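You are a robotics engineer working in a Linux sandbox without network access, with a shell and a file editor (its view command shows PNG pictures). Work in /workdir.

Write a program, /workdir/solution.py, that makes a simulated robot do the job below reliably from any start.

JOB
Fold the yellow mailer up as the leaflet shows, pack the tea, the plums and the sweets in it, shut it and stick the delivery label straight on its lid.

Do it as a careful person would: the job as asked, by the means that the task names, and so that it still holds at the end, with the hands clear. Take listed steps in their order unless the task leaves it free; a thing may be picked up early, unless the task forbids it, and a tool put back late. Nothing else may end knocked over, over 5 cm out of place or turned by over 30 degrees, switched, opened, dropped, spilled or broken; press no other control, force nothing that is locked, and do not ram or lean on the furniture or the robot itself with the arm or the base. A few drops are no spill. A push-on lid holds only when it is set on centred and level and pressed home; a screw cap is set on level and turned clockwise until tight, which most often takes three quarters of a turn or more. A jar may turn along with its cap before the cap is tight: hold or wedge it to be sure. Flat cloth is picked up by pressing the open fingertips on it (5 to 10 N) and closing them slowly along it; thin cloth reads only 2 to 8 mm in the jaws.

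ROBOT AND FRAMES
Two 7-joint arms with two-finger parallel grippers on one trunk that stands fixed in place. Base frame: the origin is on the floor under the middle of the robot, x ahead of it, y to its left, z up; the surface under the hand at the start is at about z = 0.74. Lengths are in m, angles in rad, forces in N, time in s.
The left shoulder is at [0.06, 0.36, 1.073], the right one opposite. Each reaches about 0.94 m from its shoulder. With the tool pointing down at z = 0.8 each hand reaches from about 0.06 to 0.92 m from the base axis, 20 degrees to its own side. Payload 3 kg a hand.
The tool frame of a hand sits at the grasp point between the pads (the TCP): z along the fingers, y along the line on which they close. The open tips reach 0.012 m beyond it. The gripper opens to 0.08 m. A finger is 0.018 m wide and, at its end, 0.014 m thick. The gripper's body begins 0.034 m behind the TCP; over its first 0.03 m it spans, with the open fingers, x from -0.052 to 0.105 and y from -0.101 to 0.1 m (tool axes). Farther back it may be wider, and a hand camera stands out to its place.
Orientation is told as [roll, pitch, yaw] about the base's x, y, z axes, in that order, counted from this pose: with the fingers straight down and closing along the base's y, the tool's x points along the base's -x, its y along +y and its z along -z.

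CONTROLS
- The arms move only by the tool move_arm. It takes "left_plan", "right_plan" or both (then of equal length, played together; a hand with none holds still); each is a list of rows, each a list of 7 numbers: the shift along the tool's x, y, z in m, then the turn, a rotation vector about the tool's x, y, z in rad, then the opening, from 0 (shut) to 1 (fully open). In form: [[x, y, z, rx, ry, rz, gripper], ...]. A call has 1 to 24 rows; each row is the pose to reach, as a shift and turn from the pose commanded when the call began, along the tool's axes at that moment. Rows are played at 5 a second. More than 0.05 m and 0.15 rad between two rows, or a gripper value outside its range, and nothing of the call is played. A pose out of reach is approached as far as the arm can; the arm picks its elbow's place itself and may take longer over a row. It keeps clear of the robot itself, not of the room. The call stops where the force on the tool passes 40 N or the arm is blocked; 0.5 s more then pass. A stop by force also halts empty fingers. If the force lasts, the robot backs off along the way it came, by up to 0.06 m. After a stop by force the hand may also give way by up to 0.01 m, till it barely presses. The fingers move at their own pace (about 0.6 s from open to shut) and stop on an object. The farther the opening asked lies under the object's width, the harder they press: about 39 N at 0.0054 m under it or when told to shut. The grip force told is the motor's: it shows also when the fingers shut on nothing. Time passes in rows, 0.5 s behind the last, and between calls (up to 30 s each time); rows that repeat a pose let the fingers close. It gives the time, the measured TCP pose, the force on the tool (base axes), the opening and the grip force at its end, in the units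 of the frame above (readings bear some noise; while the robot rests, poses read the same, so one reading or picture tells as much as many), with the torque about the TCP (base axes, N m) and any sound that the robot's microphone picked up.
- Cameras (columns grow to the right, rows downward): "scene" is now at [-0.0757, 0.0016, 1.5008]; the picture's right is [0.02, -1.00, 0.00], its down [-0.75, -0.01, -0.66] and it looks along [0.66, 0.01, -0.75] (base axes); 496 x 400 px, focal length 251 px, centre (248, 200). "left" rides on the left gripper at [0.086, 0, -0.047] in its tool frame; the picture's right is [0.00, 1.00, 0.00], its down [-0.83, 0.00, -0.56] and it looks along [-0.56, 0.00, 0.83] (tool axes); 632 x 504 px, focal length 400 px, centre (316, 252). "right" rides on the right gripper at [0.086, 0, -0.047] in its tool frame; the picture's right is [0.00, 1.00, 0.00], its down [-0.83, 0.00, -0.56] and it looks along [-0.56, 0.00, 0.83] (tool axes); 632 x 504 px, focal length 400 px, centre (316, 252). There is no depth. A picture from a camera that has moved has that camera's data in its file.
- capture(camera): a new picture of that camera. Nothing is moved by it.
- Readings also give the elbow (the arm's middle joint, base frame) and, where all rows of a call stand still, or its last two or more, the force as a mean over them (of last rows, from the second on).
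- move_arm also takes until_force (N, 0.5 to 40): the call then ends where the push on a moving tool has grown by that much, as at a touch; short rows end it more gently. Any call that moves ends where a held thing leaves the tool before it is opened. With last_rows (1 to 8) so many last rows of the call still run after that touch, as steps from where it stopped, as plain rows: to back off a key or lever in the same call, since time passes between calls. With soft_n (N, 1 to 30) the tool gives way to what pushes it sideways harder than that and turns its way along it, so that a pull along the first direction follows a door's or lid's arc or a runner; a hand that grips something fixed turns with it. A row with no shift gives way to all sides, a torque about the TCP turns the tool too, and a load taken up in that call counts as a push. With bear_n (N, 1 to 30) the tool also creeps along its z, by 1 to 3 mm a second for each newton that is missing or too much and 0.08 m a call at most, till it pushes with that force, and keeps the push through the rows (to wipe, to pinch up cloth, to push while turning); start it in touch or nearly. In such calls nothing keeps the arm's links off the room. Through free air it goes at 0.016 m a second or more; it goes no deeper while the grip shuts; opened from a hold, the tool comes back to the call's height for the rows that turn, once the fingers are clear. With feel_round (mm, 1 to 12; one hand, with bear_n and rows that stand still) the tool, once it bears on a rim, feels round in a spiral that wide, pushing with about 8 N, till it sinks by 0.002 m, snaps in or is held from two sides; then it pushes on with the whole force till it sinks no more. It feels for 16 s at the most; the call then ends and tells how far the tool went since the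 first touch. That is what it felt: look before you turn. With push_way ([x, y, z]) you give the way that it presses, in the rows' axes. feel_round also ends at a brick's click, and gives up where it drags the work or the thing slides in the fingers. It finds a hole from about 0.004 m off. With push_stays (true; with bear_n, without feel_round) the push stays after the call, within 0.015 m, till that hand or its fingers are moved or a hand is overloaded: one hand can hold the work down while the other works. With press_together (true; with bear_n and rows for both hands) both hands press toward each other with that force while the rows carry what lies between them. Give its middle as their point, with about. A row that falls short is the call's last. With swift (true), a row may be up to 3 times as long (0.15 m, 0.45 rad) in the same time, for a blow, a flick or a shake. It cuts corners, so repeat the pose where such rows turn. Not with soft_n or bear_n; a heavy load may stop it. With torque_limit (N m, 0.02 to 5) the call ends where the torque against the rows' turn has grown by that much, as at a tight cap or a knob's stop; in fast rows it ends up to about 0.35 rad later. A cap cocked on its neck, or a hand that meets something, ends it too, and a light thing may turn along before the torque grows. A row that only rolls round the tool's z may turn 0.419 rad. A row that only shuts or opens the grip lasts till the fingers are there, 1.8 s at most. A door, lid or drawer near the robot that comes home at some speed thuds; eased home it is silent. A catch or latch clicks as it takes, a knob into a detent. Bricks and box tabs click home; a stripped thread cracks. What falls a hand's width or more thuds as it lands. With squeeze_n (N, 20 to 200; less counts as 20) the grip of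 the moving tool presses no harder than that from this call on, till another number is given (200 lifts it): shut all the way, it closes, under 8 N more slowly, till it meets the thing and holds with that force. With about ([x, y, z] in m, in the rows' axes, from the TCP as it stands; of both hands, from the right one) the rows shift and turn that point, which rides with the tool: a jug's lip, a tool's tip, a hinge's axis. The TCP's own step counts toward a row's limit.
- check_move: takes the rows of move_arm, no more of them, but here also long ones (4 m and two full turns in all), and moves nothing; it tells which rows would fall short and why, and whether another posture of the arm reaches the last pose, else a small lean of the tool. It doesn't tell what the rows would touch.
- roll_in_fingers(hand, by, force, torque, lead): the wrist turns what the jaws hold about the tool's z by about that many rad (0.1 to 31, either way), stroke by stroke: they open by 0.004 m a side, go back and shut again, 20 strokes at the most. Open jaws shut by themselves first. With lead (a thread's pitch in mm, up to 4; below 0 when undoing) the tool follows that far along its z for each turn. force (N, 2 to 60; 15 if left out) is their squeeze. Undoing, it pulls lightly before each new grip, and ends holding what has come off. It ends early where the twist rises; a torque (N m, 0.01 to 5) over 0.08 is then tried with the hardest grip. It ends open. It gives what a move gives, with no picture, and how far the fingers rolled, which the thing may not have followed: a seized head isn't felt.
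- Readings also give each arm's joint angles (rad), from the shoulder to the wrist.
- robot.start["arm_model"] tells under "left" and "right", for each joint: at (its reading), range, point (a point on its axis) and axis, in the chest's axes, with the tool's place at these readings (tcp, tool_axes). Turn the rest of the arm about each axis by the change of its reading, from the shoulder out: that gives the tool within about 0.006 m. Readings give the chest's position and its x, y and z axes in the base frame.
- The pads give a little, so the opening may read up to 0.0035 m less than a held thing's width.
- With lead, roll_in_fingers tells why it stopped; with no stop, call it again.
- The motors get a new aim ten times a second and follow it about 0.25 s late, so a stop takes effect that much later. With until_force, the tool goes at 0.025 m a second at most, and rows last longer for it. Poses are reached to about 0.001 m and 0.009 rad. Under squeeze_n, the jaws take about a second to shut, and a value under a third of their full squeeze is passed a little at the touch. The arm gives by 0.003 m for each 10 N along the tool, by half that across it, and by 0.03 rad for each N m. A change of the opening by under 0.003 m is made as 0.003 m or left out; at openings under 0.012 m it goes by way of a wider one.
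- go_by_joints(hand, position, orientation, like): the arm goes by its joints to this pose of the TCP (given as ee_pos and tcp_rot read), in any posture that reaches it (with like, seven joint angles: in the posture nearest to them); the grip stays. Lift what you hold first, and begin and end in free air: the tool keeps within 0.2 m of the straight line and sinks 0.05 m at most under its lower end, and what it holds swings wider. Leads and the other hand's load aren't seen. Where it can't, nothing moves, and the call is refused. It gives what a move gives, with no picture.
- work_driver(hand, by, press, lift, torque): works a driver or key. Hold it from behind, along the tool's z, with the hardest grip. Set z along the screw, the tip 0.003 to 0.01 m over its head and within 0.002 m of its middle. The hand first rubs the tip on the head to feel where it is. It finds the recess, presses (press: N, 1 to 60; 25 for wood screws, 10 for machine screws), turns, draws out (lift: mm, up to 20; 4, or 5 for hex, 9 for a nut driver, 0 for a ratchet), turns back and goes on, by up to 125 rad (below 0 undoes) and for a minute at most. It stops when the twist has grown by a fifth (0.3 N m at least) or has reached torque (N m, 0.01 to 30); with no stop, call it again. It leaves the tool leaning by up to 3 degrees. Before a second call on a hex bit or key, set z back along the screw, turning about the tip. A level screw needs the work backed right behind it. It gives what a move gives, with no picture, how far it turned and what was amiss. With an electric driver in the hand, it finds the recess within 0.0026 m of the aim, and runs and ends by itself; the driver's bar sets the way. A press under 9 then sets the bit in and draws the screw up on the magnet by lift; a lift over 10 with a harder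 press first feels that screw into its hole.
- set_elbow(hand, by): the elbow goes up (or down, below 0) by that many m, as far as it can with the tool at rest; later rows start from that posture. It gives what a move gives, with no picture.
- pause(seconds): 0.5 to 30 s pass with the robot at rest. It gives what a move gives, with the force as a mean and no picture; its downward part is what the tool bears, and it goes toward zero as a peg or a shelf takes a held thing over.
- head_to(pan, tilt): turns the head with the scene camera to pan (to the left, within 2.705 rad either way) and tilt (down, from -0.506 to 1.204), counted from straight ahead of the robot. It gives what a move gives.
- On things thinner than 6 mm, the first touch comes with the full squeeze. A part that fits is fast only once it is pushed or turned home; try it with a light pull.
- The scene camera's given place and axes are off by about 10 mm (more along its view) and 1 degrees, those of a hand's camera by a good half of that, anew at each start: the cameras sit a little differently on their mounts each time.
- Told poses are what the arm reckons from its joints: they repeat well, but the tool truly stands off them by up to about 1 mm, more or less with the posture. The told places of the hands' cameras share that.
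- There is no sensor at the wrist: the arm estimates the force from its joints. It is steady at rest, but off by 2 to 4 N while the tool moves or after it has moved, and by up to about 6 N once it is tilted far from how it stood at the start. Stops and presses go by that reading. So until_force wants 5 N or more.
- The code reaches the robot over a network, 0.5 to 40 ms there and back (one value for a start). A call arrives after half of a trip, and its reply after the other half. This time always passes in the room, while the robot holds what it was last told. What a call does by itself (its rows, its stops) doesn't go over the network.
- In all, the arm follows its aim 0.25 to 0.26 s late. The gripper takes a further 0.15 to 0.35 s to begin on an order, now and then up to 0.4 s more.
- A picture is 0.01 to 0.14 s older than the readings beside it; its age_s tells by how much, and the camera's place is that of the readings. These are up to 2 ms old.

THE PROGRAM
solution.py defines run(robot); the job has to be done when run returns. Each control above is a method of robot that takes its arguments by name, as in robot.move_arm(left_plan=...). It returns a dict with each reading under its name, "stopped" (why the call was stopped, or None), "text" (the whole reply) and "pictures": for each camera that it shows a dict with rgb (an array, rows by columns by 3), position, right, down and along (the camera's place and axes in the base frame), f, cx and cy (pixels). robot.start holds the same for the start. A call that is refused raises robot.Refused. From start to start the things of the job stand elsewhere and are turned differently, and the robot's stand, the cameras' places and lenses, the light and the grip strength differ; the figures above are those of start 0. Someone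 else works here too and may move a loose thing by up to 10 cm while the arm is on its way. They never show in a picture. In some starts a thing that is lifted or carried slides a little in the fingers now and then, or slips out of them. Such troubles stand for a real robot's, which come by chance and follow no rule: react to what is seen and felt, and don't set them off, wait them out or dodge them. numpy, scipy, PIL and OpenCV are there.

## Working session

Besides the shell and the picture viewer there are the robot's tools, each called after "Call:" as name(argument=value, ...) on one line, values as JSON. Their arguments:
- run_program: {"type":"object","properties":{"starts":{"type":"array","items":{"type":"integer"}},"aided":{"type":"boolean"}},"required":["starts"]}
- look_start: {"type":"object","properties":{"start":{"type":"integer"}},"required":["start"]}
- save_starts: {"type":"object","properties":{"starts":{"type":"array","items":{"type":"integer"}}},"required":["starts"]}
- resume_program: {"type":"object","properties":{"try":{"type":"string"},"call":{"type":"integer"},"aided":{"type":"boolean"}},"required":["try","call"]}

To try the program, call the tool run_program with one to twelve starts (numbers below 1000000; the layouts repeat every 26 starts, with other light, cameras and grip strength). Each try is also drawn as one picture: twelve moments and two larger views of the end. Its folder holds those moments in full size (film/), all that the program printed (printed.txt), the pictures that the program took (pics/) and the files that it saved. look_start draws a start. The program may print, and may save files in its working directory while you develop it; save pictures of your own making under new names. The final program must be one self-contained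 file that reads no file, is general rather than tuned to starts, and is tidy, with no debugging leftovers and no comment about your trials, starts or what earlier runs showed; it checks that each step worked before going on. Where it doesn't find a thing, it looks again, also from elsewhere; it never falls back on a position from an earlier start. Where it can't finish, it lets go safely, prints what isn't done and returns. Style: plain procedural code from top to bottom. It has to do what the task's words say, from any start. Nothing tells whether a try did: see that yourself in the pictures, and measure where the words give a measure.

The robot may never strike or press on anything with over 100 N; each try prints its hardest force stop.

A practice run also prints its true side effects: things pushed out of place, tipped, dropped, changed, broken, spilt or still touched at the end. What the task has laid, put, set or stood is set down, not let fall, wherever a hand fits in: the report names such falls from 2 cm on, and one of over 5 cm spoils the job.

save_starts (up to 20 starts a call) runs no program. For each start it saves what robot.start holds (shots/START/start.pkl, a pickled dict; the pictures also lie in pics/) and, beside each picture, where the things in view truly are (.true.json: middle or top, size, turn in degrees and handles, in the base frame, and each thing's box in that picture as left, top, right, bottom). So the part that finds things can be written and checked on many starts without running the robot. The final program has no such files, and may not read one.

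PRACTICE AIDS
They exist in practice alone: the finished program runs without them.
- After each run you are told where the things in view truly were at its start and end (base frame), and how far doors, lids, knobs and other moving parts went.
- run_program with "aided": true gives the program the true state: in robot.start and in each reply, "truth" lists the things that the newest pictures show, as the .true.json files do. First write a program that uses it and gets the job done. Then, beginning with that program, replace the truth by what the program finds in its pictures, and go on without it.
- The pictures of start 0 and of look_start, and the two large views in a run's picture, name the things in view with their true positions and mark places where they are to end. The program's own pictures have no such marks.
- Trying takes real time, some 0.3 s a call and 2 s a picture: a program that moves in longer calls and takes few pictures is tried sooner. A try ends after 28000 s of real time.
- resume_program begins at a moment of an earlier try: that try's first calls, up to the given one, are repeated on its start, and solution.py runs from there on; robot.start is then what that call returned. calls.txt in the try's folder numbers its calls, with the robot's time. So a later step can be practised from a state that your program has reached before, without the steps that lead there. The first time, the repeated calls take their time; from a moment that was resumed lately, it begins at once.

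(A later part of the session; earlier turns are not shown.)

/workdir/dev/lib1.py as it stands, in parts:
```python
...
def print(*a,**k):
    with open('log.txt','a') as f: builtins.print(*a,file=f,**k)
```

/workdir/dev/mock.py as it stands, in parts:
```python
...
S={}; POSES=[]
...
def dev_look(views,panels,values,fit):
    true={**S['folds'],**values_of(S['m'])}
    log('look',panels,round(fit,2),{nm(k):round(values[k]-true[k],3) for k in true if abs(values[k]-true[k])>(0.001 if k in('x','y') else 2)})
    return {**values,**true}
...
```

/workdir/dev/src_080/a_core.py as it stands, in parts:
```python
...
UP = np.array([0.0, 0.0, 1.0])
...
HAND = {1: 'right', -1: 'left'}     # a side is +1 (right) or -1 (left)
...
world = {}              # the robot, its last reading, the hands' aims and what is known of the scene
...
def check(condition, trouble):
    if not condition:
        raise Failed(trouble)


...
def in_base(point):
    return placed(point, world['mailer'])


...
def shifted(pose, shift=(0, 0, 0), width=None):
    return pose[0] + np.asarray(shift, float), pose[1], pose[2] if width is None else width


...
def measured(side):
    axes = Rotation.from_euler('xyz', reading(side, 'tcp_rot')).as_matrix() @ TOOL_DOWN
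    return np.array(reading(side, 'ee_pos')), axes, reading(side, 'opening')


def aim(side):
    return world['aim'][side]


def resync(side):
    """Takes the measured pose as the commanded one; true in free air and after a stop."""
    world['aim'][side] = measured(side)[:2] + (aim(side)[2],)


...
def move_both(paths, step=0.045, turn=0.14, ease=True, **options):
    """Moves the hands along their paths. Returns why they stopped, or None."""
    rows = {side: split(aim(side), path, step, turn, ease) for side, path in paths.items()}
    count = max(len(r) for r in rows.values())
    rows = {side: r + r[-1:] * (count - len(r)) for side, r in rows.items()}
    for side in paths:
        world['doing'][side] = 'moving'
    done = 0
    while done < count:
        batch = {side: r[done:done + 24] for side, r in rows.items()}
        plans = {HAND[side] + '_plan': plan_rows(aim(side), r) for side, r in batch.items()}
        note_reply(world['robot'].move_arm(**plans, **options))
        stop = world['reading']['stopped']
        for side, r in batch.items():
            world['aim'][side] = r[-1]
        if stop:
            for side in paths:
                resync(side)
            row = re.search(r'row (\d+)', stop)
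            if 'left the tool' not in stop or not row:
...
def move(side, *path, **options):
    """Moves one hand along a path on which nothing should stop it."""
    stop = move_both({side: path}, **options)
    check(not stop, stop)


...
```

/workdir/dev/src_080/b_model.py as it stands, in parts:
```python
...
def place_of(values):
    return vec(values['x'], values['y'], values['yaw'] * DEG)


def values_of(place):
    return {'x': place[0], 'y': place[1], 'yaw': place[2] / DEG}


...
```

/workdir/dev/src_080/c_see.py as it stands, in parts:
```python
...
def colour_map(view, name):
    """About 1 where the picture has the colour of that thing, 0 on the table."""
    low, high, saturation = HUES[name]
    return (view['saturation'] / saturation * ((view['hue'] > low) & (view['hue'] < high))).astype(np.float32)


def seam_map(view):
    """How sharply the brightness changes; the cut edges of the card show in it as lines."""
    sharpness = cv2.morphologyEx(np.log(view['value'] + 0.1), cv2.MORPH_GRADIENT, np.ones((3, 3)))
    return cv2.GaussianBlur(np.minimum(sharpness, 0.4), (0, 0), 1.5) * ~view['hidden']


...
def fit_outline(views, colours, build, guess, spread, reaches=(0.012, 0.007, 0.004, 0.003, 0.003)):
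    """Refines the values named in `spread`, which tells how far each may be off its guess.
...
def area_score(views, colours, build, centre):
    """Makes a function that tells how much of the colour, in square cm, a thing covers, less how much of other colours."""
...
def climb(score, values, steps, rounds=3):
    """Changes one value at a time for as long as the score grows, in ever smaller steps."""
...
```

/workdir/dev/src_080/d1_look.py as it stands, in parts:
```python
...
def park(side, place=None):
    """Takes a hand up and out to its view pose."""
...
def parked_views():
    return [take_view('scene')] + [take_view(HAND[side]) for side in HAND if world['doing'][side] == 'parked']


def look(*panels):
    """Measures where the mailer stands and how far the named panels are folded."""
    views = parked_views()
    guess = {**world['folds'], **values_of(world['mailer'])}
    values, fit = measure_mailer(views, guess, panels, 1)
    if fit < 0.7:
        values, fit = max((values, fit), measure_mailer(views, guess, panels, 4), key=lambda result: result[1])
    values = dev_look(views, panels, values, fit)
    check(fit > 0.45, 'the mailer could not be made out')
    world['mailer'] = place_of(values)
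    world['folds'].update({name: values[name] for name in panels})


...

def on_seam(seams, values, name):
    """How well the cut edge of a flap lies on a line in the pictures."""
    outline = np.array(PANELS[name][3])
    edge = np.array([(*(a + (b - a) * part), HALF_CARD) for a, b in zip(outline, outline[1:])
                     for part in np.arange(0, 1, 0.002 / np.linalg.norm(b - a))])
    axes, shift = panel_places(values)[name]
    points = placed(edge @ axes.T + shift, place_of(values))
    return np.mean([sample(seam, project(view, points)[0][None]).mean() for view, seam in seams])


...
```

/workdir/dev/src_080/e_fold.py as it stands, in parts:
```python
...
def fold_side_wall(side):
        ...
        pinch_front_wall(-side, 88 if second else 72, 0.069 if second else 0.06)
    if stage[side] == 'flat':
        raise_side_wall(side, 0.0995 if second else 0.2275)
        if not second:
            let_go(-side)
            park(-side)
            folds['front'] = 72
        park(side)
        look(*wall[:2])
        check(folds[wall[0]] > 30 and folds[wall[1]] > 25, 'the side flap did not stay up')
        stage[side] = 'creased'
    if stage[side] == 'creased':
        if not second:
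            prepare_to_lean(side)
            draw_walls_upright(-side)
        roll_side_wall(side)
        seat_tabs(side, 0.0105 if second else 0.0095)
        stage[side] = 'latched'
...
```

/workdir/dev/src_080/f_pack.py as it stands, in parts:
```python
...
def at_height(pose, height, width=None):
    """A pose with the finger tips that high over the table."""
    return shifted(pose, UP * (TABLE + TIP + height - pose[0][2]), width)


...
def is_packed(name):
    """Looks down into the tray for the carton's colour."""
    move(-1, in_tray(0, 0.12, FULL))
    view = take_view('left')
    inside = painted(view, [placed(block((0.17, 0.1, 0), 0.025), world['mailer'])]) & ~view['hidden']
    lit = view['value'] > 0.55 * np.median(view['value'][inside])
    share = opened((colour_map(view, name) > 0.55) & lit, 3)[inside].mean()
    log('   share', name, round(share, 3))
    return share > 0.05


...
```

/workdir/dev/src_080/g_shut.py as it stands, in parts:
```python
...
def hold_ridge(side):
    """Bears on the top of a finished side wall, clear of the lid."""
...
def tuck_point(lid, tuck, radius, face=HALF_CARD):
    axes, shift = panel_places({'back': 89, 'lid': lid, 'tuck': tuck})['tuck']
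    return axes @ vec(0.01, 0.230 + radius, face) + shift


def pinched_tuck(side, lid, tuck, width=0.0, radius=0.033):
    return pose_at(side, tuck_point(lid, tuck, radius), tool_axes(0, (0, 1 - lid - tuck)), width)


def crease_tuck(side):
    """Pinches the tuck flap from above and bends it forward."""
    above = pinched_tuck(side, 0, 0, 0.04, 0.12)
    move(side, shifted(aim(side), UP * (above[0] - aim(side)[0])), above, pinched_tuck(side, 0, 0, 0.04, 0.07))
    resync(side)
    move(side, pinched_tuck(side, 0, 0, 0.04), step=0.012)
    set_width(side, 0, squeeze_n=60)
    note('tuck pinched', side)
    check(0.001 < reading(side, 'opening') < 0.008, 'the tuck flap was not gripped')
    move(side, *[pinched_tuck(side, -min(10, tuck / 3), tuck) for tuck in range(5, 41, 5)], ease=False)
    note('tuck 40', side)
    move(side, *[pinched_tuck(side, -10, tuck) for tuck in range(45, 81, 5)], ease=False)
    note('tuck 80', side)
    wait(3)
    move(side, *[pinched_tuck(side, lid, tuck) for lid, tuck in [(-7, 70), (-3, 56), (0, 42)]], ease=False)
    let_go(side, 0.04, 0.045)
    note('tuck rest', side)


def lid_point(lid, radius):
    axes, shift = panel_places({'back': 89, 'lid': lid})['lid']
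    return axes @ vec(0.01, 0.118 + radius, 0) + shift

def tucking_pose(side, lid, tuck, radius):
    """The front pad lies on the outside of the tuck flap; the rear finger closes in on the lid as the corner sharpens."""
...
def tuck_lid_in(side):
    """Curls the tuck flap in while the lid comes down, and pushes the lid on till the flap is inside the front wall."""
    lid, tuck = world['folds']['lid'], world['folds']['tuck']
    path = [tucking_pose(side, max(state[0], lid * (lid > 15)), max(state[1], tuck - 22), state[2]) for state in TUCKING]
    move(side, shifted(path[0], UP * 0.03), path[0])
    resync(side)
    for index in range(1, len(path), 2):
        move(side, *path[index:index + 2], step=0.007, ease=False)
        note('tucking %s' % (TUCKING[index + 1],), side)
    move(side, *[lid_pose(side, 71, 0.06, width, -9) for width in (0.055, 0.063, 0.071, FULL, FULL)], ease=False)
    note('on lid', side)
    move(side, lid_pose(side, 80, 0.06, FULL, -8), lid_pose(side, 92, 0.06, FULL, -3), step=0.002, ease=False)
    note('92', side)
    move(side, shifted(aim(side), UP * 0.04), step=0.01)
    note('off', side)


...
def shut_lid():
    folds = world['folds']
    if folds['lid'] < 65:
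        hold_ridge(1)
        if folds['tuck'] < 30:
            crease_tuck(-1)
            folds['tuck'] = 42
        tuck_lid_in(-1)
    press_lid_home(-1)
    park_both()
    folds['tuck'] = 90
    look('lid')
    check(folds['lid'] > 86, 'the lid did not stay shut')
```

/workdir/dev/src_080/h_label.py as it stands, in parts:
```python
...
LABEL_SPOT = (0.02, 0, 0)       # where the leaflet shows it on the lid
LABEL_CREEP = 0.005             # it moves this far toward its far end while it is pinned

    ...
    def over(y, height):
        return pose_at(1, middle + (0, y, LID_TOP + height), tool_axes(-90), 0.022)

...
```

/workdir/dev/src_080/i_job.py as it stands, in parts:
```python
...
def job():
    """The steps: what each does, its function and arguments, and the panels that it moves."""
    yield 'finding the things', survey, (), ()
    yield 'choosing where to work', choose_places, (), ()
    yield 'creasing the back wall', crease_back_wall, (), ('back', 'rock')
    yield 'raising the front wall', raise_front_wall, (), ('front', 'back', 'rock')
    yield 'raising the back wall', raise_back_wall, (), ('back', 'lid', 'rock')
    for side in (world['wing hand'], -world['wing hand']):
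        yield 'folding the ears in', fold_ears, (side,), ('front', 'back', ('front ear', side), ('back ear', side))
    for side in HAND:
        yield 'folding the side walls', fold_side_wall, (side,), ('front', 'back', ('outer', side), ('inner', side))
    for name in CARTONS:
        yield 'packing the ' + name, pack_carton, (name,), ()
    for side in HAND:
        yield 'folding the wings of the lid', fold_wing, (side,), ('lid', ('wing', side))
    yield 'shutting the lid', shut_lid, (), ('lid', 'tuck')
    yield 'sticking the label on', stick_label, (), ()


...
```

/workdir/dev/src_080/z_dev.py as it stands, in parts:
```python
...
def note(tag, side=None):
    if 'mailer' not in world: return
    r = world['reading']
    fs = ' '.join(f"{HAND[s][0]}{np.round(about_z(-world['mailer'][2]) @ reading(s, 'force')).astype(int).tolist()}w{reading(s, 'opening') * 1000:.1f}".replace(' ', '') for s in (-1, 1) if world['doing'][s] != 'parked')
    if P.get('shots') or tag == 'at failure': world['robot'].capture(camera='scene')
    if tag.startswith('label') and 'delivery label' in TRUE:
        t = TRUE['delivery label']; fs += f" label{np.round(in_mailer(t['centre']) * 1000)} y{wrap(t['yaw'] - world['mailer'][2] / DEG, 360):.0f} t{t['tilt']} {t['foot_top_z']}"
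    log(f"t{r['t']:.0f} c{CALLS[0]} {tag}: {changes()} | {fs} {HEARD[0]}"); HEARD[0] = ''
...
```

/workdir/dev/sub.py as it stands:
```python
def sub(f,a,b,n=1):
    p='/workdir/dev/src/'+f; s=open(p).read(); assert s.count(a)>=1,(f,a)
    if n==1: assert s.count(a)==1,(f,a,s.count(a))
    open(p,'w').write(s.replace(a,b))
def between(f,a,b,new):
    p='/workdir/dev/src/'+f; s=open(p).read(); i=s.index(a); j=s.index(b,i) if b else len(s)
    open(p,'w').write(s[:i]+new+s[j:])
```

```bash
cd /workdir && echo 43; awk '/c304 rolled/,/c384 rolled/' runs/080_start43/log.txt | cut -c1-190 | head -42; echo 51; awk '/c267 rolled/,/c341 rolled/' runs/080_start51/log.txt | cut -c1-190 | head -30
```

```text
43
t543 c304 rolled (89.5 87.1 92.2 tab 90.3 1.4): M[-1,1,0]t0 | l[2,3,22]w45.7 r[0,0,1]w24.0 
t556 c312 LOOK3 fit0.94 at 0.450 0.323 -113 err[-1.6,-0.6,-0.2] Rout=90-0 || Lbe=83 Lfe=83
t556 c312 DONE folding the side walls
t562 c315 pinched front: M[-1,0,-1]t2 | r[1,0,1]w3.0 
t563 c316 tipped: M[0,1,0]t6 | r[-1,-1,2]w3.0 
t571 c319 under: M[-2,-0,0]t2 Ltop=4 Lout=8 Linn=3 | l[-1,2,0]w80.0 r[0,0,5]w3.0 
t574 c320 flap 42: M[-2,-0,0]t1 Ltop=10 Lout=33 Linn=9 | l[0,3,0]w30.5 r[0,0,6]w3.0 
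t575 c321 flap up: M[-2,-0,0]t1 Ltop=7 Lout=29 Linn=6 | l[0,1,0]w16.5 r[0,0,6]w3.0 
t578 c323 raised: M[-2,-0,0]t1 front=88 Ltop=2 Lout=78 Linn=1 Lfe=88 | l[-1,1,-1]w3.0 r[2,1,7]w3.0 
t581 c324 down: M[-2,-0,0]t0 Ltop=8 Lout=31 Linn=10 Lfe=83 | l[2,0,2]w2.7 r[-2,0,4]w3.0 
t584 c325 bent: M[-1,0,0]t0 Ltop=12 Lout=15 Linn=81 | l[-4,0,4]w3.0 r[1,0,5]w3.0 
t590 c327 up: M[-1,0,0]t1 Ltop=0 Lout=79 Linn=34 Lfe=88 | l[-2,2,-2]w3.0 r[0,-1,5]w3.0 
t600 c331 flap rest: M[-1,0,0]t0 Lout=43 Linn=44 Lfe=84 | l[2,0,0]w29.7 r[0,0,5]w3.0 
t604 c335 LOOK2 fit0.75 at 0.449 0.323 -113 err[4.8,11.9,-0.1] Lout=43+23 Linn=44-22 || 
   FAILED fold_side_wall (-1,) the side flap did not stay up
t604 c336 at failure: M[13,0,0]t0 | r[0,0,5]w3.0 
t610 c343 LOOK3 fit0.86 at 0.449 0.323 -113 err[-1.4,-0.2,-0.3] front=88+11 back=88+1 Lout=43-0 Linn=44+8 || 
t616 c346 pinched front: M[-2,-1,0]t0 | r[0,-1,1]w3.0 
t625 c350 raised: M[-1,-0,0]t0 Ltop=-4 Lout=77 Linn=10 Lfe=88 | l[0,1,2]w3.0 r[0,-1,2]w3.0 
t627 c351 down: M[-2,-1,0]t0 Ltop=-2 Lout=30 Linn=23 Lfe=83 | l[2,1,4]w3.0 r[1,-1,1]w3.0 
t630 c352 bent: M[-1,-1,0]t0 Ltop=10 Lout=13 Linn=86 | l[-1,-1,1]w3.0 r[-1,0,1]w3.0 
t637 c354 up: M[-1,-1,0]t0 Ltop=1 Lout=77 Linn=37 Lfe=88 | l[-1,0,0]w3.0 r[0,-1,1]w3.0 
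t646 c358 flap rest: M[-1,-1,0]t0 Lout=41 Linn=46 Lfe=84 | l[1,1,-1]w30.0 r[-1,0,0]w3.0 
t651 c362 LOOK2 fit0.79 at 0.447 0.324 -113 err[-4.2,0.6,-1.3] front=88+11 Lout=41+0 Linn=46+2 || 
t655 c363 corner: M[-1,4,1]t0 | l[-1,0,1]w60.0 r[0,0,0]w3.0 
t659 c364 outer up: M[-1,4,1]t0 Ltop=4 Lout=75 Linn=60 Lfe=88 | l[-1,2,1]w60.0 r[1,-1,0]w3.0 
t661 c365 beside: M[-1,4,1]t0 Ltop=9 Lout=80 Linn=81 Lbe=89 | l[-2,4,3]w60.0 r[1,-1,0]w3.0 
t662 c366 level: M[-0,4,1]t0 Lout=90 Lfe=90 | l[-3,1,4]w45.5 r[3,-1,2]w3.0 
t664 c367 t0: M[-0,4,1]t0 Ltop=10 Linn=108 | l[0,0,4]w41.0 r[2,-1,1]w3.0 
   STOP 368 stopped in row 6 (left hand): the held thing left the tool; the commanded pose is now the measured one
t668 c369 z30: M[-0,4,0]t0 Linn=140 | l[-2,3,4]w25.0 r[1,0,1]w3.0 
   STOP 370 stopped in row 4 (left hand): the held thing left the tool; the commanded pose is now the measured one
t674 c373 press0 (89.2 65.3 103.6 tab 79.9 5.3): M[-1,4,1]t0 Ltop=65 Linn=104 | l[4,-5,24]w18.7 r[-5,1,1]w3.0 
   STOP 374 stopped in row 5 (left hand): the held thing left the tool; the commanded pose is now the measured one
t677 c376 pinch 0.0950 (90.5 58.1 121.3 tab 91.4 4.6): M[0,4,1]t0 Ltop=58 Linn=121 | l[-3,3,2]w9.0 r[2,-2,1]w3.0 
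t681 c378 out (90.5 56.3 121.9 tab 90.2 4.8): M[-2,5,1]t0 Ltop=56 | l[9,1,6]w20.8 r[-7,1,1]w3.0 
t683 c379 press1 (89.6 81.5 98.0 tab 90.5 2.1): M[-2,5,1]t0 Ltop=82 Linn=98 | l[8,-3,22]w20.0 r[-9,2,1]w3.0 click, click
t685 c380 press2 3.4 (89.5 88.1 92.3 tab 91.4 1.3): M[-2,5,1]t0 Ltop=88 Linn=92 | l[10,-3,27]w20.0 r[-9,2,1]w3.0 
t687 c381 eased (89.5 88.4 90.9 tab 90.2 1.3): M[-1,4,1]t0 | l[0,1,2]w20.0 r[0,-1,0]w3.0 
t689 c382 press1 (90.2 89.7 90.8 tab 91.5 1.0): M[-1,4,1]t0 Ltop=90 | l[1,-4,18]w20.0 r[-1,0,1]w3.0 
t691 c383 press2 4.1 (90.1 90.1 90.3 tab 91.4 1.0): M[-1,4,1]t0 Linn=90 | l[1,-6,30]w20.0 r[-2,1,1]w3.0 
t693 c384 rolled (89.5 88.9 90.4 tab 90.2 1.2): M[-1,4,1]t0 | l[-1,-1,1]w24.0 r[-1,0,2]w3.0 
51
t501 c267 rolled (89.5 88.4 90.9 tab 90.2 1.3): M[-0,-2,0]t0 | l[0,2,22]w46.0 r[0,0,-2]w24.2 
t512 c275 LOOK3 fit0.91 at 0.524 0.040 -71 err[1.2,1.1,0.5] Rout=90+1 || Lbe=81 Lfe=80
t512 c275 DONE folding the side walls
t517 c278 pinched front: M[-0,-1,-0]t1 | r[0,-2,1]w2.9 
t518 c279 tipped: M[5,-1,-0]t2 | r[0,0,1]w2.9 
t526 c282 under: M[7,-1,-0]t0 Linn=5 Ltop=5 | l[-12,3,2]w80.1 r[15,-4,7]w2.9 
t529 c283 flap 42: M[1,0,-0]t1 Linn=18 Ltop=-1 | l[3,-2,0]w29.5 r[3,-2,7]w2.9 
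t530 c284 flap up: M[1,0,-0]t1 | l[2,0,2]w15.4 r[2,-1,6]w2.9 
   FAILED fold_side_wall (-1,) the side flap was not gripped
t532 c286 at failure: M[1,0,-0]t1 | l[2,0,2]w0.0 r[2,-1,6]w2.9 
t544 c297 LOOK3 fit0.91 at 0.526 0.040 -71 err[-0.1,0.9,0.6] front=89+9 back=90+2 Lout=0-0 Linn=18-0 || 
t550 c300 pinched front: M[1,-1,-1]t0 | r[0,0,1]w2.9 
t552 c301 tipped: M[1,-1,-1]t6 | r[-1,-1,2]w2.9 
t560 c304 under: M[1,-1,0]t1 Ltop=1 Lout=2 | l[1,0,1]w79.6 r[0,-2,5]w2.9 
t562 c305 flap 42: M[1,-0,0]t1 Linn=36 Ltop=9 Lout=20 | l[2,1,-2]w29.7 r[1,-3,5]w2.9 
t564 c306 flap up: M[1,-0,-1]t1 Linn=33 Ltop=8 Lout=16 | l[0,1,2]w16.1 r[0,-2,5]w2.9 
t567 c308 raised: M[4,-0,-1]t0 Linn=12 Ltop=-0 Lout=72 Lfe=88 | l[-7,1,21]w2.9 r[8,-1,4]w2.9 
t570 c309 down: M[4,-0,-1]t0 Linn=24 Ltop=3 Lout=24 Lfe=80 | l[-4,1,4]w2.9 r[7,-1,4]w2.9 
t572 c310 bent: M[1,-0,-1]t0 Linn=90 Ltop=11 Lout=7 | l[0,-1,3]w2.9 r[-1,-2,5]w2.9 
t579 c312 up: M[2,0,-1]t0 Linn=46 Ltop=2 Lout=70 Lfe=87 | l[-6,1,12]w2.9 r[2,-3,6]w2.9 
t589 c316 flap rest: M[1,-0,0]t0 Linn=51 Lout=36 Lfe=83 | l[-1,0,0]w29.9 r[-1,0,5]w2.9 
t594 c320 LOOK2 fit0.93 at 0.525 0.040 -70 err[0.7,-0.1,-0.0] front=88+9 Lout=36-1 Linn=51+3 || 
t598 c321 corner: M[-0,-1,0]t0 | l[2,1,1]w60.1 r[-1,-1,4]w2.9 
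t601 c322 outer up: M[-0,-1,-1]t0 Lbe=87 Linn=69 Lout=67 Lfe=87 | l[-1,0,2]w59.8 r[1,0,4]w2.9 
t604 c323 beside: M[-0,-1,-1]t0 Linn=88 Lout=72 | l[-1,0,0]w60.3 r[0,-1,5]w2.9 
t605 c324 level: M[1,-1,0]t0 Lbe=90 Linn=83 Lout=90 Lfe=90 | l[-5,1,1]w45.5 r[0,-1,4]w2.9 
t607 c325 t0: M[1,-0,-1]t0 Linn=110 | l[-1,0,2]w39.8 r[1,-2,5]w2.9 
   STOP 326 stopped in row 6 (left hand): the held thing left the tool; the commanded pose is now the measured one
t610 c327 z30: M[2,-0,-1]t0 Linn=140 | l[2,0,6]w25.1 r[-1,-2,1]w2.9 
   STOP 329 stopped in row 3 (left hand): the held thing left the tool; the commanded pose is now the measured one
```

```bash
cd /workdir && for d in runs/078_* runs/079_* runs/080_*; do echo "$d $(grep -E "flap rest|corner:|LOOK2.*Lout" $d/log.txt | tail -3 | sed -E 's/^t[0-9]+ c[0-9]+ //; s/(M\[[^]]*\]).*/\1/; s/ at [^e]*err/ /; s/\|\|.*//' | tr '\n' ' ')"; done; echo; cat runs/080_*/log.txt | grep -o "LOOK. fit[0-9.]* at [^e]*err\[[^]]*\]" | sed -E 's/at [^e]*err//; s/[][,]/ /g; s/fit//' | awk '{e=sqrt($3*$3+$4*$4); if(e>2.5) print $0}' | head -40
```

```text
runs/078_start29 flap rest: M[-0,-1,-0] LOOK2 fit0.96 [0.7,-0.1,0.9] Rtop=79+10 Rinn=100-11 Lout=41-1 Linn=45+5  corner: M[0,-1,-1] 
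runs/078_start30 flap rest: M[0,-2,-0] LOOK2 fit0.93 [2.3,-1.5,1.2] Rtop=79+10 Rinn=100-11 Lout=42-2 Linn=46+4  corner: M[-1,-3,-1] 
runs/078_start42 flap rest: M[1,-1,-0] LOOK2 fit0.96 [1.1,-0.8,0.5] Rtop=79+10 Rinn=100-11 Lout=36+0 Ltop=22-22 Linn=32+22  corner: M[-1,-1,-0] 
runs/078_start43 LOOK2 fit0.97 [-2.0,-0.5,0.0] front=76+3  
runs/078_start44 LOOK2 fit0.98 [1.9,-0.9,-0.2] Rtop=79+10 Rinn=100-11 Lout=41-2 Linn=46+6  corner: M[0,-2,0] corner: M[-1,-1,-0] 
runs/078_start49 flap rest: M[-0,-2,-0] LOOK2 fit0.98 [0.8,-2.7,1.1] Rtop=79+10 Rinn=100-11 Lout=42-2 Linn=46+4  corner: M[-2,-2,-1] 
runs/078_start50 flap rest: M[-0,-3,1] LOOK2 fit0.97 [3.7,-2.5,0.8] Rtop=80+9 Rinn=99-10 Lout=42-2 Linn=46+6  corner: M[-3,-4,-1] 
runs/079_start26 flap rest: M[-0,-1,0] LOOK2 fit0.93 [2.3,-0.9,0.4] Lout=42-2 Linn=46+6  corner: M[-1,-2,-0] 
runs/079_start28 flap rest: M[-1,-1,0] LOOK2 fit0.94 [2.6,-2.3,0.8] Lout=42-2 Linn=46+6  corner: M[-2,-3,-1] 
runs/079_start31 flap rest: M[-0,1,-1] LOOK2 fit0.96 [1.0,-1.4,1.2] Lout=41-2 Linn=46+4  corner: M[-1,-1,-1] 
runs/079_start33 flap rest: M[-1,-1,-0] LOOK2 fit0.94 [1.8,-1.4,0.7] Lout=42-2 Linn=45+9  corner: M[-1,-2,-1] 
runs/079_start34 flap rest: M[1,-0,-0] LOOK2 fit0.96 [1.8,-2.1,0.3] Lout=38-2 Ltop=19-19 Linn=32+22  corner: M[-2,-2,-0] 
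runs/079_start36 flap rest: M[0,1,-1] LOOK2 fit0.87 [1.3,-1.3,0.8] Lout=42-3 Linn=46+4  corner: M[-1,-1,-1] 
runs/079_start37 flap rest: M[-0,-1,-0] LOOK2 fit0.92 [1.2,-0.8,0.8] Lout=39+0 Ltop=17-17 Linn=34+18  corner: M[-0,-1,-1] 
runs/079_start43 LOOK2 fit0.98 [-0.6,-2.6,0.2] Lout=40-0 Ltop=33-33 Linn=16+36  corner: M[-3,0,-0] corner: M[-2,-0,-0] 
runs/080_start26 flap rest: M[0,-1,-0] LOOK2 fit0.95 [2.9,-1.5,1.1] Lout=41-2 Linn=46+8  corner: M[-2,-3,-1] 
runs/080_start28 flap rest: M[-0,-1,0] LOOK2 fit0.93 [2.5,-2.6,0.6] Lout=42-2 Linn=46+6  corner: M[-2,-3,-1] 
runs/080_start38 flap rest: M[-1,-1,-1] LOOK2 fit0.96 [1.1,-1.7,1.0] Lout=43-1 Linn=44+4  corner: M[-2,-1,-1] 
runs/080_start40 flap rest: M[0,-1,-0] LOOK2 fit0.96 [1.0,0.5,0.7] Lout=41-1 Linn=46+4  corner: M[1,-1,-1] 
runs/080_start41 flap rest: M[-1,0,-0] LOOK2 fit0.97 [2.1,-1.8,1.2] Lout=42-2 Linn=45+3  corner: M[-2,-2,-1] 
runs/080_start43 flap rest: M[-1,-1,0] LOOK2 fit0.79 [-4.2,0.6,-1.3] front=88+11 Lout=41+0 Linn=46+2  corner: M[-1,4,1] 
runs/080_start45 flap rest: M[-1,-0,0] LOOK2 fit0.96 [0.7,-2.0,0.4] Lout=42-1 Linn=46+4  corner: M[-2,-1,-0] 
runs/080_start47 flap rest: M[0,-1,-0] LOOK2 fit0.89 [1.8,-1.1,0.7] Lout=41-2 Linn=46+6  corner: M[-2,-1,-1] 
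runs/080_start51 flap rest: M[1,-0,0] LOOK2 fit0.93 [0.7,-0.1,-0.0] front=88+9 Lout=36-1 Linn=51+3  corner: M[-0,-1,0] 

LOOK2 0.95  2.9 -1.5 1.1 
LOOK3 1.00  4.7 0.3 0.4 
LOOK3 1.00  4.7 0.5 0.3 
LOOK2 0.93  2.5 -2.6 0.6 
LOOK3 1.00  10.6 -3.0 0.2 
LOOK3 1.00  10.2 -2.5 0.2 
LOOK3 0.99  4.3 -2.1 -0.7 
LOOK3 0.99  4.5 -2.3 -0.7 
LOOK2 0.97  2.1 -1.8 1.2 
LOOK3 1.00  3.4 -0.9 0.2 
LOOK3 1.00  3.6 -0.7 0.3 
LOOK2 0.97  -1.7 -2.2 0.3 
LOOK2 0.96  -2.0 -1.8 0.4 
LOOK2 0.88  -1.8 -1.8 0.3 
LOOK2 0.75  4.8 11.9 -0.1 
LOOK2 0.79  -4.2 0.6 -1.3 
LOOK3 0.97  2.5 -1.7 -1.7 
LOOK3 0.98  2.3 -1.6 -1.7 
LOOK3 0.95  2.4 0.8 0.7 
LOOK3 0.95  3.1 1.3 0.7 
```

```bash
cd /workdir && echo 47; grep -E -A12 "gripped tea" runs/080_start47/log.txt | cut -c1-170 | tail -32;  awk '/DONE packing the plums/,/DONE packing the sweets/' runs/080_start47/log.txt | cut -c1-170; echo 43;  awk '/DONE packing the sweets/,/DONE shutting/' runs/080_start43/log.txt | cut -c1-190 | tail -22
```

```text
47
t659 c359 gripped tea: M[0,-0,-0]t0 | l[-1,-3,0]w42.6 
   STOP 360 stopped in row 5 (left hand): the held thing left the tool; the commanded pose is now the measured one
   FAILED pack_carton ('tea',) the carton slipped out of the fingers
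t662 c362 at failure: M[0,-0,-0]t0 | l[0,-2,-1]w13.0 
t667 c369 LOOK3 fit0.95 at 0.542 0.057 -73 err[0.1,0.1,0.0]  || 
   share tea 0.0
    tea at [-247.  189.   12.] tilt 0 err [-0.1  0.2] 0.2
    tea at [-247.  189.   12.] tilt 0 err [-0.3  0.8] 0.0
t685 c380 gripped tea: M[0,-0,-0]t0 | l[0,-3,1]w42.6 
   in hand -3.9
t696 c385 down tea: M[0,-0,-0]t0 | l[0,-2,3]w42.6 
   share tea 0.138
    tray tea[-39, 2, 15]
t704 c390 DONE packing the tea
    plums at [-383.   21.   11.] tilt 0 err [-0.2  0.7] 0.4
    plums at [-383.   21.   11.] tilt 0 err [-0.3  0.7] 0.2
t713 c397 gripped plums: M[0,-0,-0]t0 | l[1,-2,0]w38.7 
   in hand -4.5
t726 c403 down plums: M[0,-0,-0]t0 | l[-1,-3,0]w38.7 
   share plums 0.131
    tray tea[-38, 2, 15] plums[42, 2, 14]
t743 c412 DONE packing the plums
    sweets at [-345.  208.    9.] tilt 0 err [-0.4  0. ] 0.1
    sweets at [-345.  208.    9.] tilt 0 err [-0.6 -0.5] 0.2
t754 c419 gripped sweets: M[2,-1,-0]t0 | l[1,-3,-1]w39.4 
   STOP 420 stopped in row 5 (left hand): the held thing left the tool; the commanded pose is now the measured one
   FAILED pack_carton ('sweets',) the carton slipped out of the fingers
t756 c422 at failure: M[2,-1,-0]t0 | l[0,-1,0]w1.8 
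t762 c429 LOOK3 fit0.96 at 0.542 0.055 -73 err[0.6,0.5,0.2]  || 
   share sweets 0.03
    sweets at [-351.  213.    9.] tilt 0 err [-0.4 -0.5] 0.3
    sweets at [-351.  213.    9.] tilt 0 err [-0.1 -0.8] 0.6
t781 c440 gripped sweets: M[0,-1,-0]t0 | l[0,-3,2]w39.4 
   STOP 442 stopped in row 13 (left hand): the held thing left the tool; the commanded pose is now the measured one
   FAILED pack_carton ('sweets',) the carton slipped out of the fingers
t788 c444 at failure: M[0,-1,-0]t0 | l[0,-3,0]w0.0 
t796 c451 LOOK3 fit0.95 at 0.542 0.055 -73 err[0.8,0.5,0.2]  || 
   share sweets 0.029
    sweets at [-296.   53.    9.] tilt 0 err [1.7 0.5] 1.3
    sweets at [-296.   53.    9.] tilt 0 err [0.9 0.3] 0.2
    sweets at [-296.   53.    9.] tilt 0 err [0.8 0.4] 0.1
t824 c468 gripped sweets: M[0,-1,-0]t0 | l[1,-2,1]w39.4 
   in hand 0.9
t834 c473 down sweets: M[0,-1,-0]t0 | l[0,-3,-1]w39.4 
   share sweets 0.171
    tray tea[-57, 3, 15] plums[50, 1, 14] sweets[2, 7, 12]
t845 c483 LOOK3 fit0.95 at 0.542 0.055 -73 err[0.8,0.4,0.2]  || 
t845 c483 DONE packing the sweets
43
t915 c516 tuck pinched: M[-2,-0,-0]t0 | l[0,0,2]w3.0 r[2,-2,24]w59.7 
t917 c517 tuck 40: M[-2,-0,-0]t0 back=87 lid=-6 tuck=36 | l[2,-1,4]w3.0 r[2,-1,24]w59.7 
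t919 c518 tuck 80: M[-2,-0,-0]t0 tuck=78 | l[3,2,4]w3.0 r[2,-1,24]w59.7 
t928 c522 tuck rest: M[-2,-0,-0]t0 Rtop=93 Rinn=87 back=89 lid=-0 tuck=42 | l[1,1,1]w40.0 r[1,-2,24]w59.7 
t932 c524 tucking (8, 58, 0.044): M[-2,-0,-0]t0 back=91 lid=10 tuck=63 | l[-1,2,2]w79.5 r[1,-2,24]w59.7 
   TEXT 525 left hand out of reach, approached as far as the arm can: row 6 (row 6: joint 5, 6 at its end (1 is at the shoulder); short by 0.003 m and 0.052 rad)
   FAILED shut_lid () the left hand fell short
t934 c526 at failure: M[-2,-0,-0]t0 lid=19 tuck=69 | l[0,2,2]w79.5 r[2,-1,24]w59.7 
   TEXT 527 left hand out of reach, approached as far as the arm can: row 1 (row 1: joint 5, 6 at its end (1 is at the shoulder); short by 0.008 m and 0.0 rad)
   TEXT 528 left hand out of reach, approached as far as the arm can: row 3 (row 3: joint 5, 6 at its end (1 is at the shoulder); short by 0.04 m and 0.017 rad)
t948 c535 LOOK3 fit0.95 at 0.444 0.320 -113 err[-0.6,-1.6,0.3] lid=5-2 tuck=43-1 || back=89 lid=5 tuck=43
t962 c542 LOOK2 fit0.93 at 0.444 0.320 -113 err[-0.6,-2.1,0.4] Lwin=93+6 || 
t967 c544 tucking (8, 58, 0.044): M[-2,-0,-0]t0 lid=14 tuck=55 | l[-2,3,2]w79.5 r[5,-1,25]w60.0 
t970 c545 tucking (26, 92, 0.04): M[-3,1,-0]t0 lid=32 tuck=82 | l[-1,-4,8]w80.0 r[5,-3,25]w60.0 
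t972 c546 tucking (48, 112, 0.032): M[-3,1,-0]t0 lid=52 tuck=114 | l[0,-5,5]w53.0 r[5,-2,25]w60.0 
t974 c547 tucking (70, 110, 0.027): M[-3,1,-0]t0 lid=69 tuck=111 | l[-1,0,3]w53.5 r[6,-2,25]w60.0 
t975 c548 on lid: M[-3,1,-0]t0 tuck=104 | l[0,4,3]w80.0 r[5,-2,25]w60.0 
t978 c549 92: M[-3,1,-0]t0 lid=91 tuck=89 | l[0,2,4]w80.0 r[5,-2,24]w60.0 
t979 c550 off: M[-3,1,-0]t0 | l[1,0,0]w80.0 r[5,-2,25]w60.0 
t987 c554 home: M[-3,1,-0]t0 | l[-1,0,3]w12.3 r[5,-2,25]w60.0 
t1005 c564 LOOK3 fit1.00 at 0.444 0.319 -113 err[-1.1,-1.2,0.4] lid=92-1 Lwin=93+7 || 
t1005 c564 DONE shutting the lid
```

```bash
cd /workdir && grep -h "share" runs/07[89]_*/log.txt runs/080_*/log.txt | awk '{a[$2]=a[$2]" "$3} END{for(k in a) print k,a[k]}'; grep -h "label seen" runs/07[89]_*/log.txt runs/080_*/log.txt | awk 'NR%2==0' | sed -E 's/.*seen \[([^]]*)\].*/\1/' | tr '\n' ';'; echo; for s in 26:104 38:160 45:88 51:218 47:112 51:144; do n=${s%:*}; c=${s#*:}; echo "== $s"; grep -B2 -A2 -E "(TEXT|STOP) $c " runs/080_start$n/log.txt | cut -c1-200; done; grep -h -E "TEXT|blocked" runs/07[89]_*/log.txt | cut -c1-170
```

```text
plums  0.116 0.137 0.128 0.124 0.128 0.11 0.116 0.0 0.0 0.0 0.0 0.112 0.111 0.115 0.118 0.131 0.116 0.111 0.119 0.128 0.114 0.0 0.124 0.126 0.131 0.134
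sweets  0.168 0.193 0.183 0.185 0.181 0.175 0.176 0.19 0.189 0.191 0.196 0.181 0.181 0.174 0.184 0.188 0.189 0.187 0.182 0.03 0.029 0.171 0.179
tea  0.153 0.149 0.144 0.144 0.147 0.142 0.146 0.108 0.148 0.153 0.161 0.155 0.101 0.0 0.0 0.0 0.0 0.148 0.098 0.143 0.142 0.116 0.16 0.128 0.0 0.138 0.139
19.7 -5. ;18.5 -5.5;19.8 -4.7;21.  -4.5;20.2 -6.8;17.   7.5;19.2 -5.2;20.2 -5.3;18.   8.2;18.2 -7.8;19.8 -5.3;21. -6.;20.5 -5.3;20.5 -5. ;18.2 -5.5;20.5 -6. ;21.7 -5.5;21.5 -6.2;22.2 -5.5;19.5 -4.8;19.2 -7. ;
== 26:104
t166 c99 edge 36: M[-1,12,-1]t34 back=33 | l[0,-1,-2]w79.7 r[-2,-6,22]w49.7 
t168 c100 edge 54: M[-1,24,-1]t52 back=52 | l[1,-1,0]w67.0 r[-3,-5,21]w49.7 
   TEXT 104 left hand out of reach, approached as far as the arm can: row 6 (row 6: the arm would meet the robot's body; short by 0.019 m and 0.0 rad)
t191 c111 LOOK3 fit0.87 at 0.392 -0.029 -90 err[0.6,-0.5,-0.3] back=20+0 rock=20-0 || front=1 back=20
t191 c111 DONE creasing the back wall
== 38:160
t255 c155 edge 36: M[-2,12,-1]t33 back=33 | l[0,-2,-2]w79.9 r[3,-5,23]w50.2 
t258 c156 edge 54: M[-2,24,-1]t52 back=51 | l[1,0,-3]w67.7 r[2,-4,23]w50.2 
   TEXT 160 left hand out of reach, approached as far as the arm can: row 7 (row 7: the arm would meet the robot's body; short by 0.016 m and 0.0 rad)
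t281 c167 LOOK3 fit0.87 at 0.440 -0.025 -91 err[0.7,0.1,0.2] back=19+0 rock=19+0 || back=19 front=1 Rout=1
t281 c167 DONE creasing the back wall
== 45:88
t136 c83 edge 36: M[-2,11,-0]t33 back=33 | l[2,-4,0]w80.0 r[2,-3,21]w49.7 
t139 c84 edge 54: M[-2,24,-0]t51 back=51 | l[-2,-2,0]w68.6 r[2,-2,21]w49.7 
   TEXT 88 left hand out of reach, approached as far as the arm can: row 6 (row 6: the arm would meet the robot's body; short by 0.036 m and 0.0 rad)
t162 c95 LOOK3 fit0.86 at 0.388 -0.028 -90 err[-0.1,-0.9,0.2] back=19+0 rock=19+0 || Rout=1 front=1 back=19
t162 c95 DONE creasing the back wall
== 51:218
t402 c211 up: M[-1,-0,0]t0 Rinn=38 Rtop=1 Rout=75 | l[0,1,2]w2.9 r[1,0,-2]w2.9 
t411 c215 flap rest: M[-0,-0,0]t0 Rinn=46 Rout=40 | l[-2,-1,6]w2.9 r[0,-2,0]w29.9 
   TEXT 218 left hand out of reach, approached as far as the arm can: row 4 (row 4: the arm would meet the robot's body; short by 0.018 m and 0.0 rad)
t423 c224 LOOK3 fit0.95 at 0.524 0.040 -71 err[0.1,0.8,0.2] Rout=40-0 Rinn=46+4 || 
t432 c228 B hover: M[1,-0,-0]t0 | l[1,1,2]w79.9 
== 47:112
t190 c108 edge 78: M[-0,1,1]t0 front=75 | l[-1,-2,26]w60.0 r[2,-4,-2]w33.9 
t193 c109 edge 132: M[-0,1,1]t0 front=129 | l[-1,-3,28]w60.0 r[1,-3,3]w30.1 
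   STOP 112 stopped in row 5 (right hand): the arm was blocked (arm near the robot's body); the commanded pose is now the 
t213 c115 LOOK2 fit0.97 at 0.386 0.054 -89 err[0.0,-0.7,-0.1] front=76+4 || front=76
t219 c118 pinched front: M[-1,-0,0]t0 front=80 | l[0,-3,28]w59.8 r[1,1,0]w2.9 
== 51:144
t257 c131 pinched front: M[0,-0,-0]t0 front=79 | l[0,-5,26]w79.9 r[1,-1,1]w2.9 
t266 c137 LOOK2 fit0.98 at 0.525 0.041 -72 err[-0.8,0.0,0.3]  || lid=-1 back=64
   TEXT 144 right hand out of reach, approached as far as the arm can: row 1 (row 1: joint 3, 6 at its end (1 is at the shoulder); short by 0.012 m and 0.0 rad)
t283 c147 LOOK2 fit0.96 at 0.525 0.040 -72 err[0.1,0.3,0.4] front=77+3 || front=77
t283 c147 DONE raising the back wall
   TEXT 54 left hand out of reach, approached as far as the arm can: row 2 (row 2: the arm would meet the robot's body; short by 0.025 m and 0.0 rad)
   TEXT 503 left hand out of reach, approached as far as the arm can: row 8 (row 8: joint 5 at its end (1 is at the shoulder); short by 0.003 m and 0.052 rad)
   TEXT 104 left hand out of reach, approached as far as the arm can: row 6 (row 6: the arm would meet the robot's body; short by 0.016 m and 0.0 rad)
```

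```bash
cd /workdir && python3 - <<'EOF'
exec(open('dev/sub.py').read())
# held look
between('d1_look.py', "def look(*panels):", "def on_seam", '''def look(*panels, held=False):
    """Measures how far the named panels are folded and, unless a hand has held it in place, where the mailer stands."""
    views = parked_views()
    guess = {**world['folds'], **values_of(world['mailer'])}
    values, fit = measure_mailer(views, guess, panels, 0 if held else 1)
    if fit < 0.7:
        values, fit = max((values, fit), measure_mailer(views, guess, panels, 4), key=lambda result: result[1])
    values = dev_look(views, panels, values, fit)
    check(fit > 0.45, 'the mailer could not be made out')
    if not held:
        world['mailer'] = place_of(values)
    world['folds'].update({name: values[name] for name in panels})


def measure_mailer(views, guess, panels, stride):
    """Returns the place and angles that fit the views best, and the share of the outline that fits.
    `stride` tells how widely the place is searched."""
    colours = [colour_map(view, 'mailer') for view in views]
    score = area_score(views, colours, mailer_solids, in_base((0, 0, 0)))
    steps = {'x': 0.008, 'y': 0.008, 'yaw': 3} if stride else {}
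    if stride > 1:
        guess = climb(score, guess, {name: step * stride for name, step in steps.items()})[0]
    for name in panels * max(stride, 1):
        guess = max(({**guess, name: angle} for angle in range(0, 37 if name == 'rock' else 131, 6)), key=score)
    guess = climb(score, guess, {**steps, **dict.fromkeys(panels, 6)})[0]
    spread = {'x': 0.01, 'y': 0.01, 'yaw': 3} if stride else {'x': 0.001, 'y': 0.001, 'yaw': 0.5}
    spread.update({name: 3 for name, angle in world['folds'].items() if angle > 5})
    spread.update(dict.fromkeys(panels, 8))
    values, counts = fit_outline(views, colours, mailer_solids, guess, spread)
    seams = [(view, seam_map(view)) for view in views if view['camera'] != 'scene']
    for name in panels:
        if name[0] in ('front ear', 'back ear', 'wing', 'inner') and seams:
            trials = [{**values, name: angle} for angle in range(0, 131, 2)]
            values = max(trials, key=lambda trial: score(trial) + 80 * on_seam(seams, trial, name))
    return values, counts[:, 1].sum() / max(counts[:, 0].sum(), 1)


''')
sub('e_fold.py', "        look(*wall[:2])\n", "        look(*wall[:2], held=second)\n")
# label, share
sub('h_label.py', "LABEL_CREEP = 0.005 ", "LABEL_CREEP = 0.002 ")
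sub('f_pack.py', "return share > 0.05", "return share > 0.06")
# out of reach
sub('a_core.py', """        for side in paths:
            if np.linalg.norm(measured(side)[0] - aim(side)[0]) > 0.025:
                resync(side)
                return 'the %s hand fell short' % HAND[side]
""", """        for side in paths:
            lack = np.linalg.norm(measured(side)[0] - aim(side)[0])
            if lack > 0.025 or HAND[side] + ' hand out of reach' in world['reading']['text']:
                resync(side)
            if lack > 0.025:
                return 'the %s hand fell short' % HAND[side]
""")
# tuck as its own step
sub('g_shut.py', '''def crease_tuck(side):
    """Pinches the tuck flap from above and bends it forward."""
''', '''def crease_tuck(side):
    """Pinches the tuck flap from above and bends it forward."""
    if world['folds']['tuck'] > 30:
        return
    hold_ridge(-side)
''')
sub('g_shut.py', "    note('tuck rest', side)\n", """    note('tuck rest', side)
    move(side, at_height(aim(side), 0.27))
    park(side)
    look('lid', 'tuck')
    check(world['folds']['tuck'] > 30, 'the tuck flap sprang back')
""")
sub('g_shut.py', """        if folds['tuck'] < 30:
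            crease_tuck(-1)
            folds['tuck'] = 42
""", "")
sub('g_shut.py', "    move(side, shifted(path[0], UP * 0.03), path[0])\n", "    over = shifted(path[0], UP * 0.045)\n    move(side, shifted(aim(side), UP * (over[0] - aim(side)[0])), over, path[0])\n")
sub('i_job.py', "    yield 'shutting the lid'", "    yield 'folding the tuck flap', crease_tuck, (-1,), ('lid', 'tuck')\n    yield 'shutting the lid'")
EOF
python3 - <<'EOF'
import sys; sys.path.insert(0,'/workdir')
import numpy as np, solution as S
S.world.update(mailer=np.array([0,0,0.]))
np.set_printoptions(precision=3,suppress=True)
p=S.pinched_tuck(-1,0,42,0.04); back=p[0]-p[1][:,2]*0.045
print('after let_go',back-[0,0,.74], 'tool z',p[1][:,2])
q=S.tucking_pose(-1,0,20,0.045); print('path0',q[0]-[0,0,.74],q[1][:,2])
for r in (0,0.055): print(S.tuck_point(0,42,r))
EOF
sed -n 1,60p dev/mock.py
```

```text
after let_go [-0.01   0.002  0.241] tool z [ 0.     0.656 -0.755]
path0 [-0.01   0.074  0.249] [ 0.     0.574 -0.819]
[0.01  0.061 0.173]
[0.01  0.025 0.215]
# kinematic mock: catches exceptions, records poses; python3 dev/mock.py LAYOUT...
import glob,pickle,json,time,sys,os,numpy as np
os.makedirs('/tmp/mock',exist_ok=True); os.chdir('/tmp/mock')
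for f in sorted(glob.glob('/workdir/dev/src/*.py')): exec(compile(open(f).read(),f,'exec'))
L=json.load(open('/workdir/dev/layouts.json'))
import inspect
log=lambda *a: VERB and print(*a)
record=lambda *a,**k: None
VERB=int(os.environ.get('V',0))
S={}; POSES=[]
class Mock:
    class Refused(Exception): pass
    def __init__(s,n):
        s.start=pickle.load(open(f'/workdir/shots/{n}/start.pkl','rb')); s.r={k:v for k,v in s.start.items() if k not in('pictures','truth')}
        world['reading']=s.r; s.pose={side:measured(side) for side in HAND}; s.t=0; s.held=0
    def reply(s,**k):
        for side,(p,R,w) in s.pose.items():
            h=HAND[side]; s.r[h+'_ee_pos']=list(p); s.r[h+'_tcp_rot']=list(Rotation.from_matrix(R@TOOL_DOWN).as_euler('xyz')); s.r[h+'_opening']=max(w,S['held'] if side<0 and S['held'] else 0.0027)
            s.r[h+'_elbow']=[0.1,-0.36*side,1.39]
        return {**s.r,'t':s.t,'stopped':None,'text':'',**k}
    def rec(s,fast,kind='row'):
        st=[f.function for f in inspect.stack(0) if f.filename.startswith('/workdir/dev/src') and f.function not in('g','move','move_both','attempt','run','feel','set_width','<dictcomp>')]
        for q in fast: POSES.append(dict(q,stack=st,mailer=S['m'].copy(),folds=dict(S['folds']),kind=kind))
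    def move_arm(s,**k):
        st=dict(s.pose); plans={side:k[h+'_plan'] for side,h in HAND.items() if h+'_plan' in k}; out=[]
        n=len(next(iter(plans.values()))); assert 1<=n<=24
        for i in range(n):
            for side,pl in plans.items():
                r=np.array(pl[i]); p=(st[side][0]+st[side][1]@r[:3],st[side][1]@turned(r[3:6]),r[6]*FULL); o=s.pose[side]
                assert np.linalg.norm(p[0]-o[0])<=0.05 and np.linalg.norm(turn_of(p[1]@o[1].T))<=0.15
                s.pose[side]=p
            out.append(dict(pose=dict(s.pose),moving=list(plans)))
        s.rec(out); s.t+=n*0.2+0.5
        seat='seat_tabs' in POSES[-1]['stack']
        touch='until_force' in k and not {'spread_cartons','pick_carton','roll_side_wall'}&set(POSES[-1]['stack'])
        return s.reply(stopped='touch' if touch else None,heard='click' if seat else '')
    def go_by_joints(s,hand,position,orientation,like):
        side=1 if hand=='right' else -1; s.pose[side]=(np.array(position),Rotation.from_euler('xyz',orientation).as_matrix()@TOOL_DOWN,s.pose[side][2]); s.t+=3
        s.rec([dict(pose=dict(s.pose),moving=[side],like=like)],'joints'); return s.reply()
    def pause(s,seconds): s.t+=seconds; return s.reply()
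    def head_to(s,**k): return s.reply()
    def check_move(s,**k): return {'text':'every row is in reach'}
    def capture(s,camera):
        S['pics']+=1
        pic=dict(s.start['pictures'][camera])
        if camera!='scene':
            p,R,_=s.pose[1 if camera=='right' else -1]
            pic.update(position=p+R@[0.086,0,-0.047],right=R@[0,1,0],down=R@unit([-0.83,0,-0.56]),along=R@unit([-0.56,0,0.83]))
        v={'camera':camera,'position':np.array(pic['position']),'f':pic['f'],'axes':np.array([pic['right'],pic['down'],pic['along']]).T,'centre':vec(pic['cx'],pic['cy'])-0.5,'value':np.zeros(pic['rgb'].shape[:2])}
        keep=world['mounts']; world['mounts']={camera:np.zeros(6)}
        g=on_plane(v,pixel_grid(v)); im=np.zeros(pic['rgb'].shape,np.uint8); im[:]=(110,85,20); l=S['l']
        im[(g[...,0]>l['edge'])&(g[...,0]<l['edge']+0.8)&(abs(g[...,1])<0.73)]=120
        lf=l['leaf'] or [l['edge']+0.62,l['m'][1]*0.7,-90]; lab=vec(*l['label'][:2],l['label'][2]*DEG)
        things=[([placed([(x,y,z) for x in(-.21,.21) for y,z in((-0.04,0),(0.04,0.265))],vec(*lf[:2],lf[2]*DEG))],(190,190,190)),([placed(block(FEEDER,0,FEEDER_BEHIND),lab)],(35,37,42)),
                ([placed(block(LABEL,0.075),lab)],(200,200,200)),(mailer_solids({**S['folds'],**values_of(S['m'])}),(170,125,15))]
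        things+=[([placed(block(CARTONS[n]),S['c'][n])],c) for n,c in(('tea',(10,90,55)),('plums',(90,20,80)),('sweets',(190,90,30)))]
        for so,c in things:
            m=painted(v,so); im[m]=c
            if c==(190,190,190): m[:,np.arange(m.shape[1])%6>0]=False; im[m]=110
        world['mounts']=keep
```

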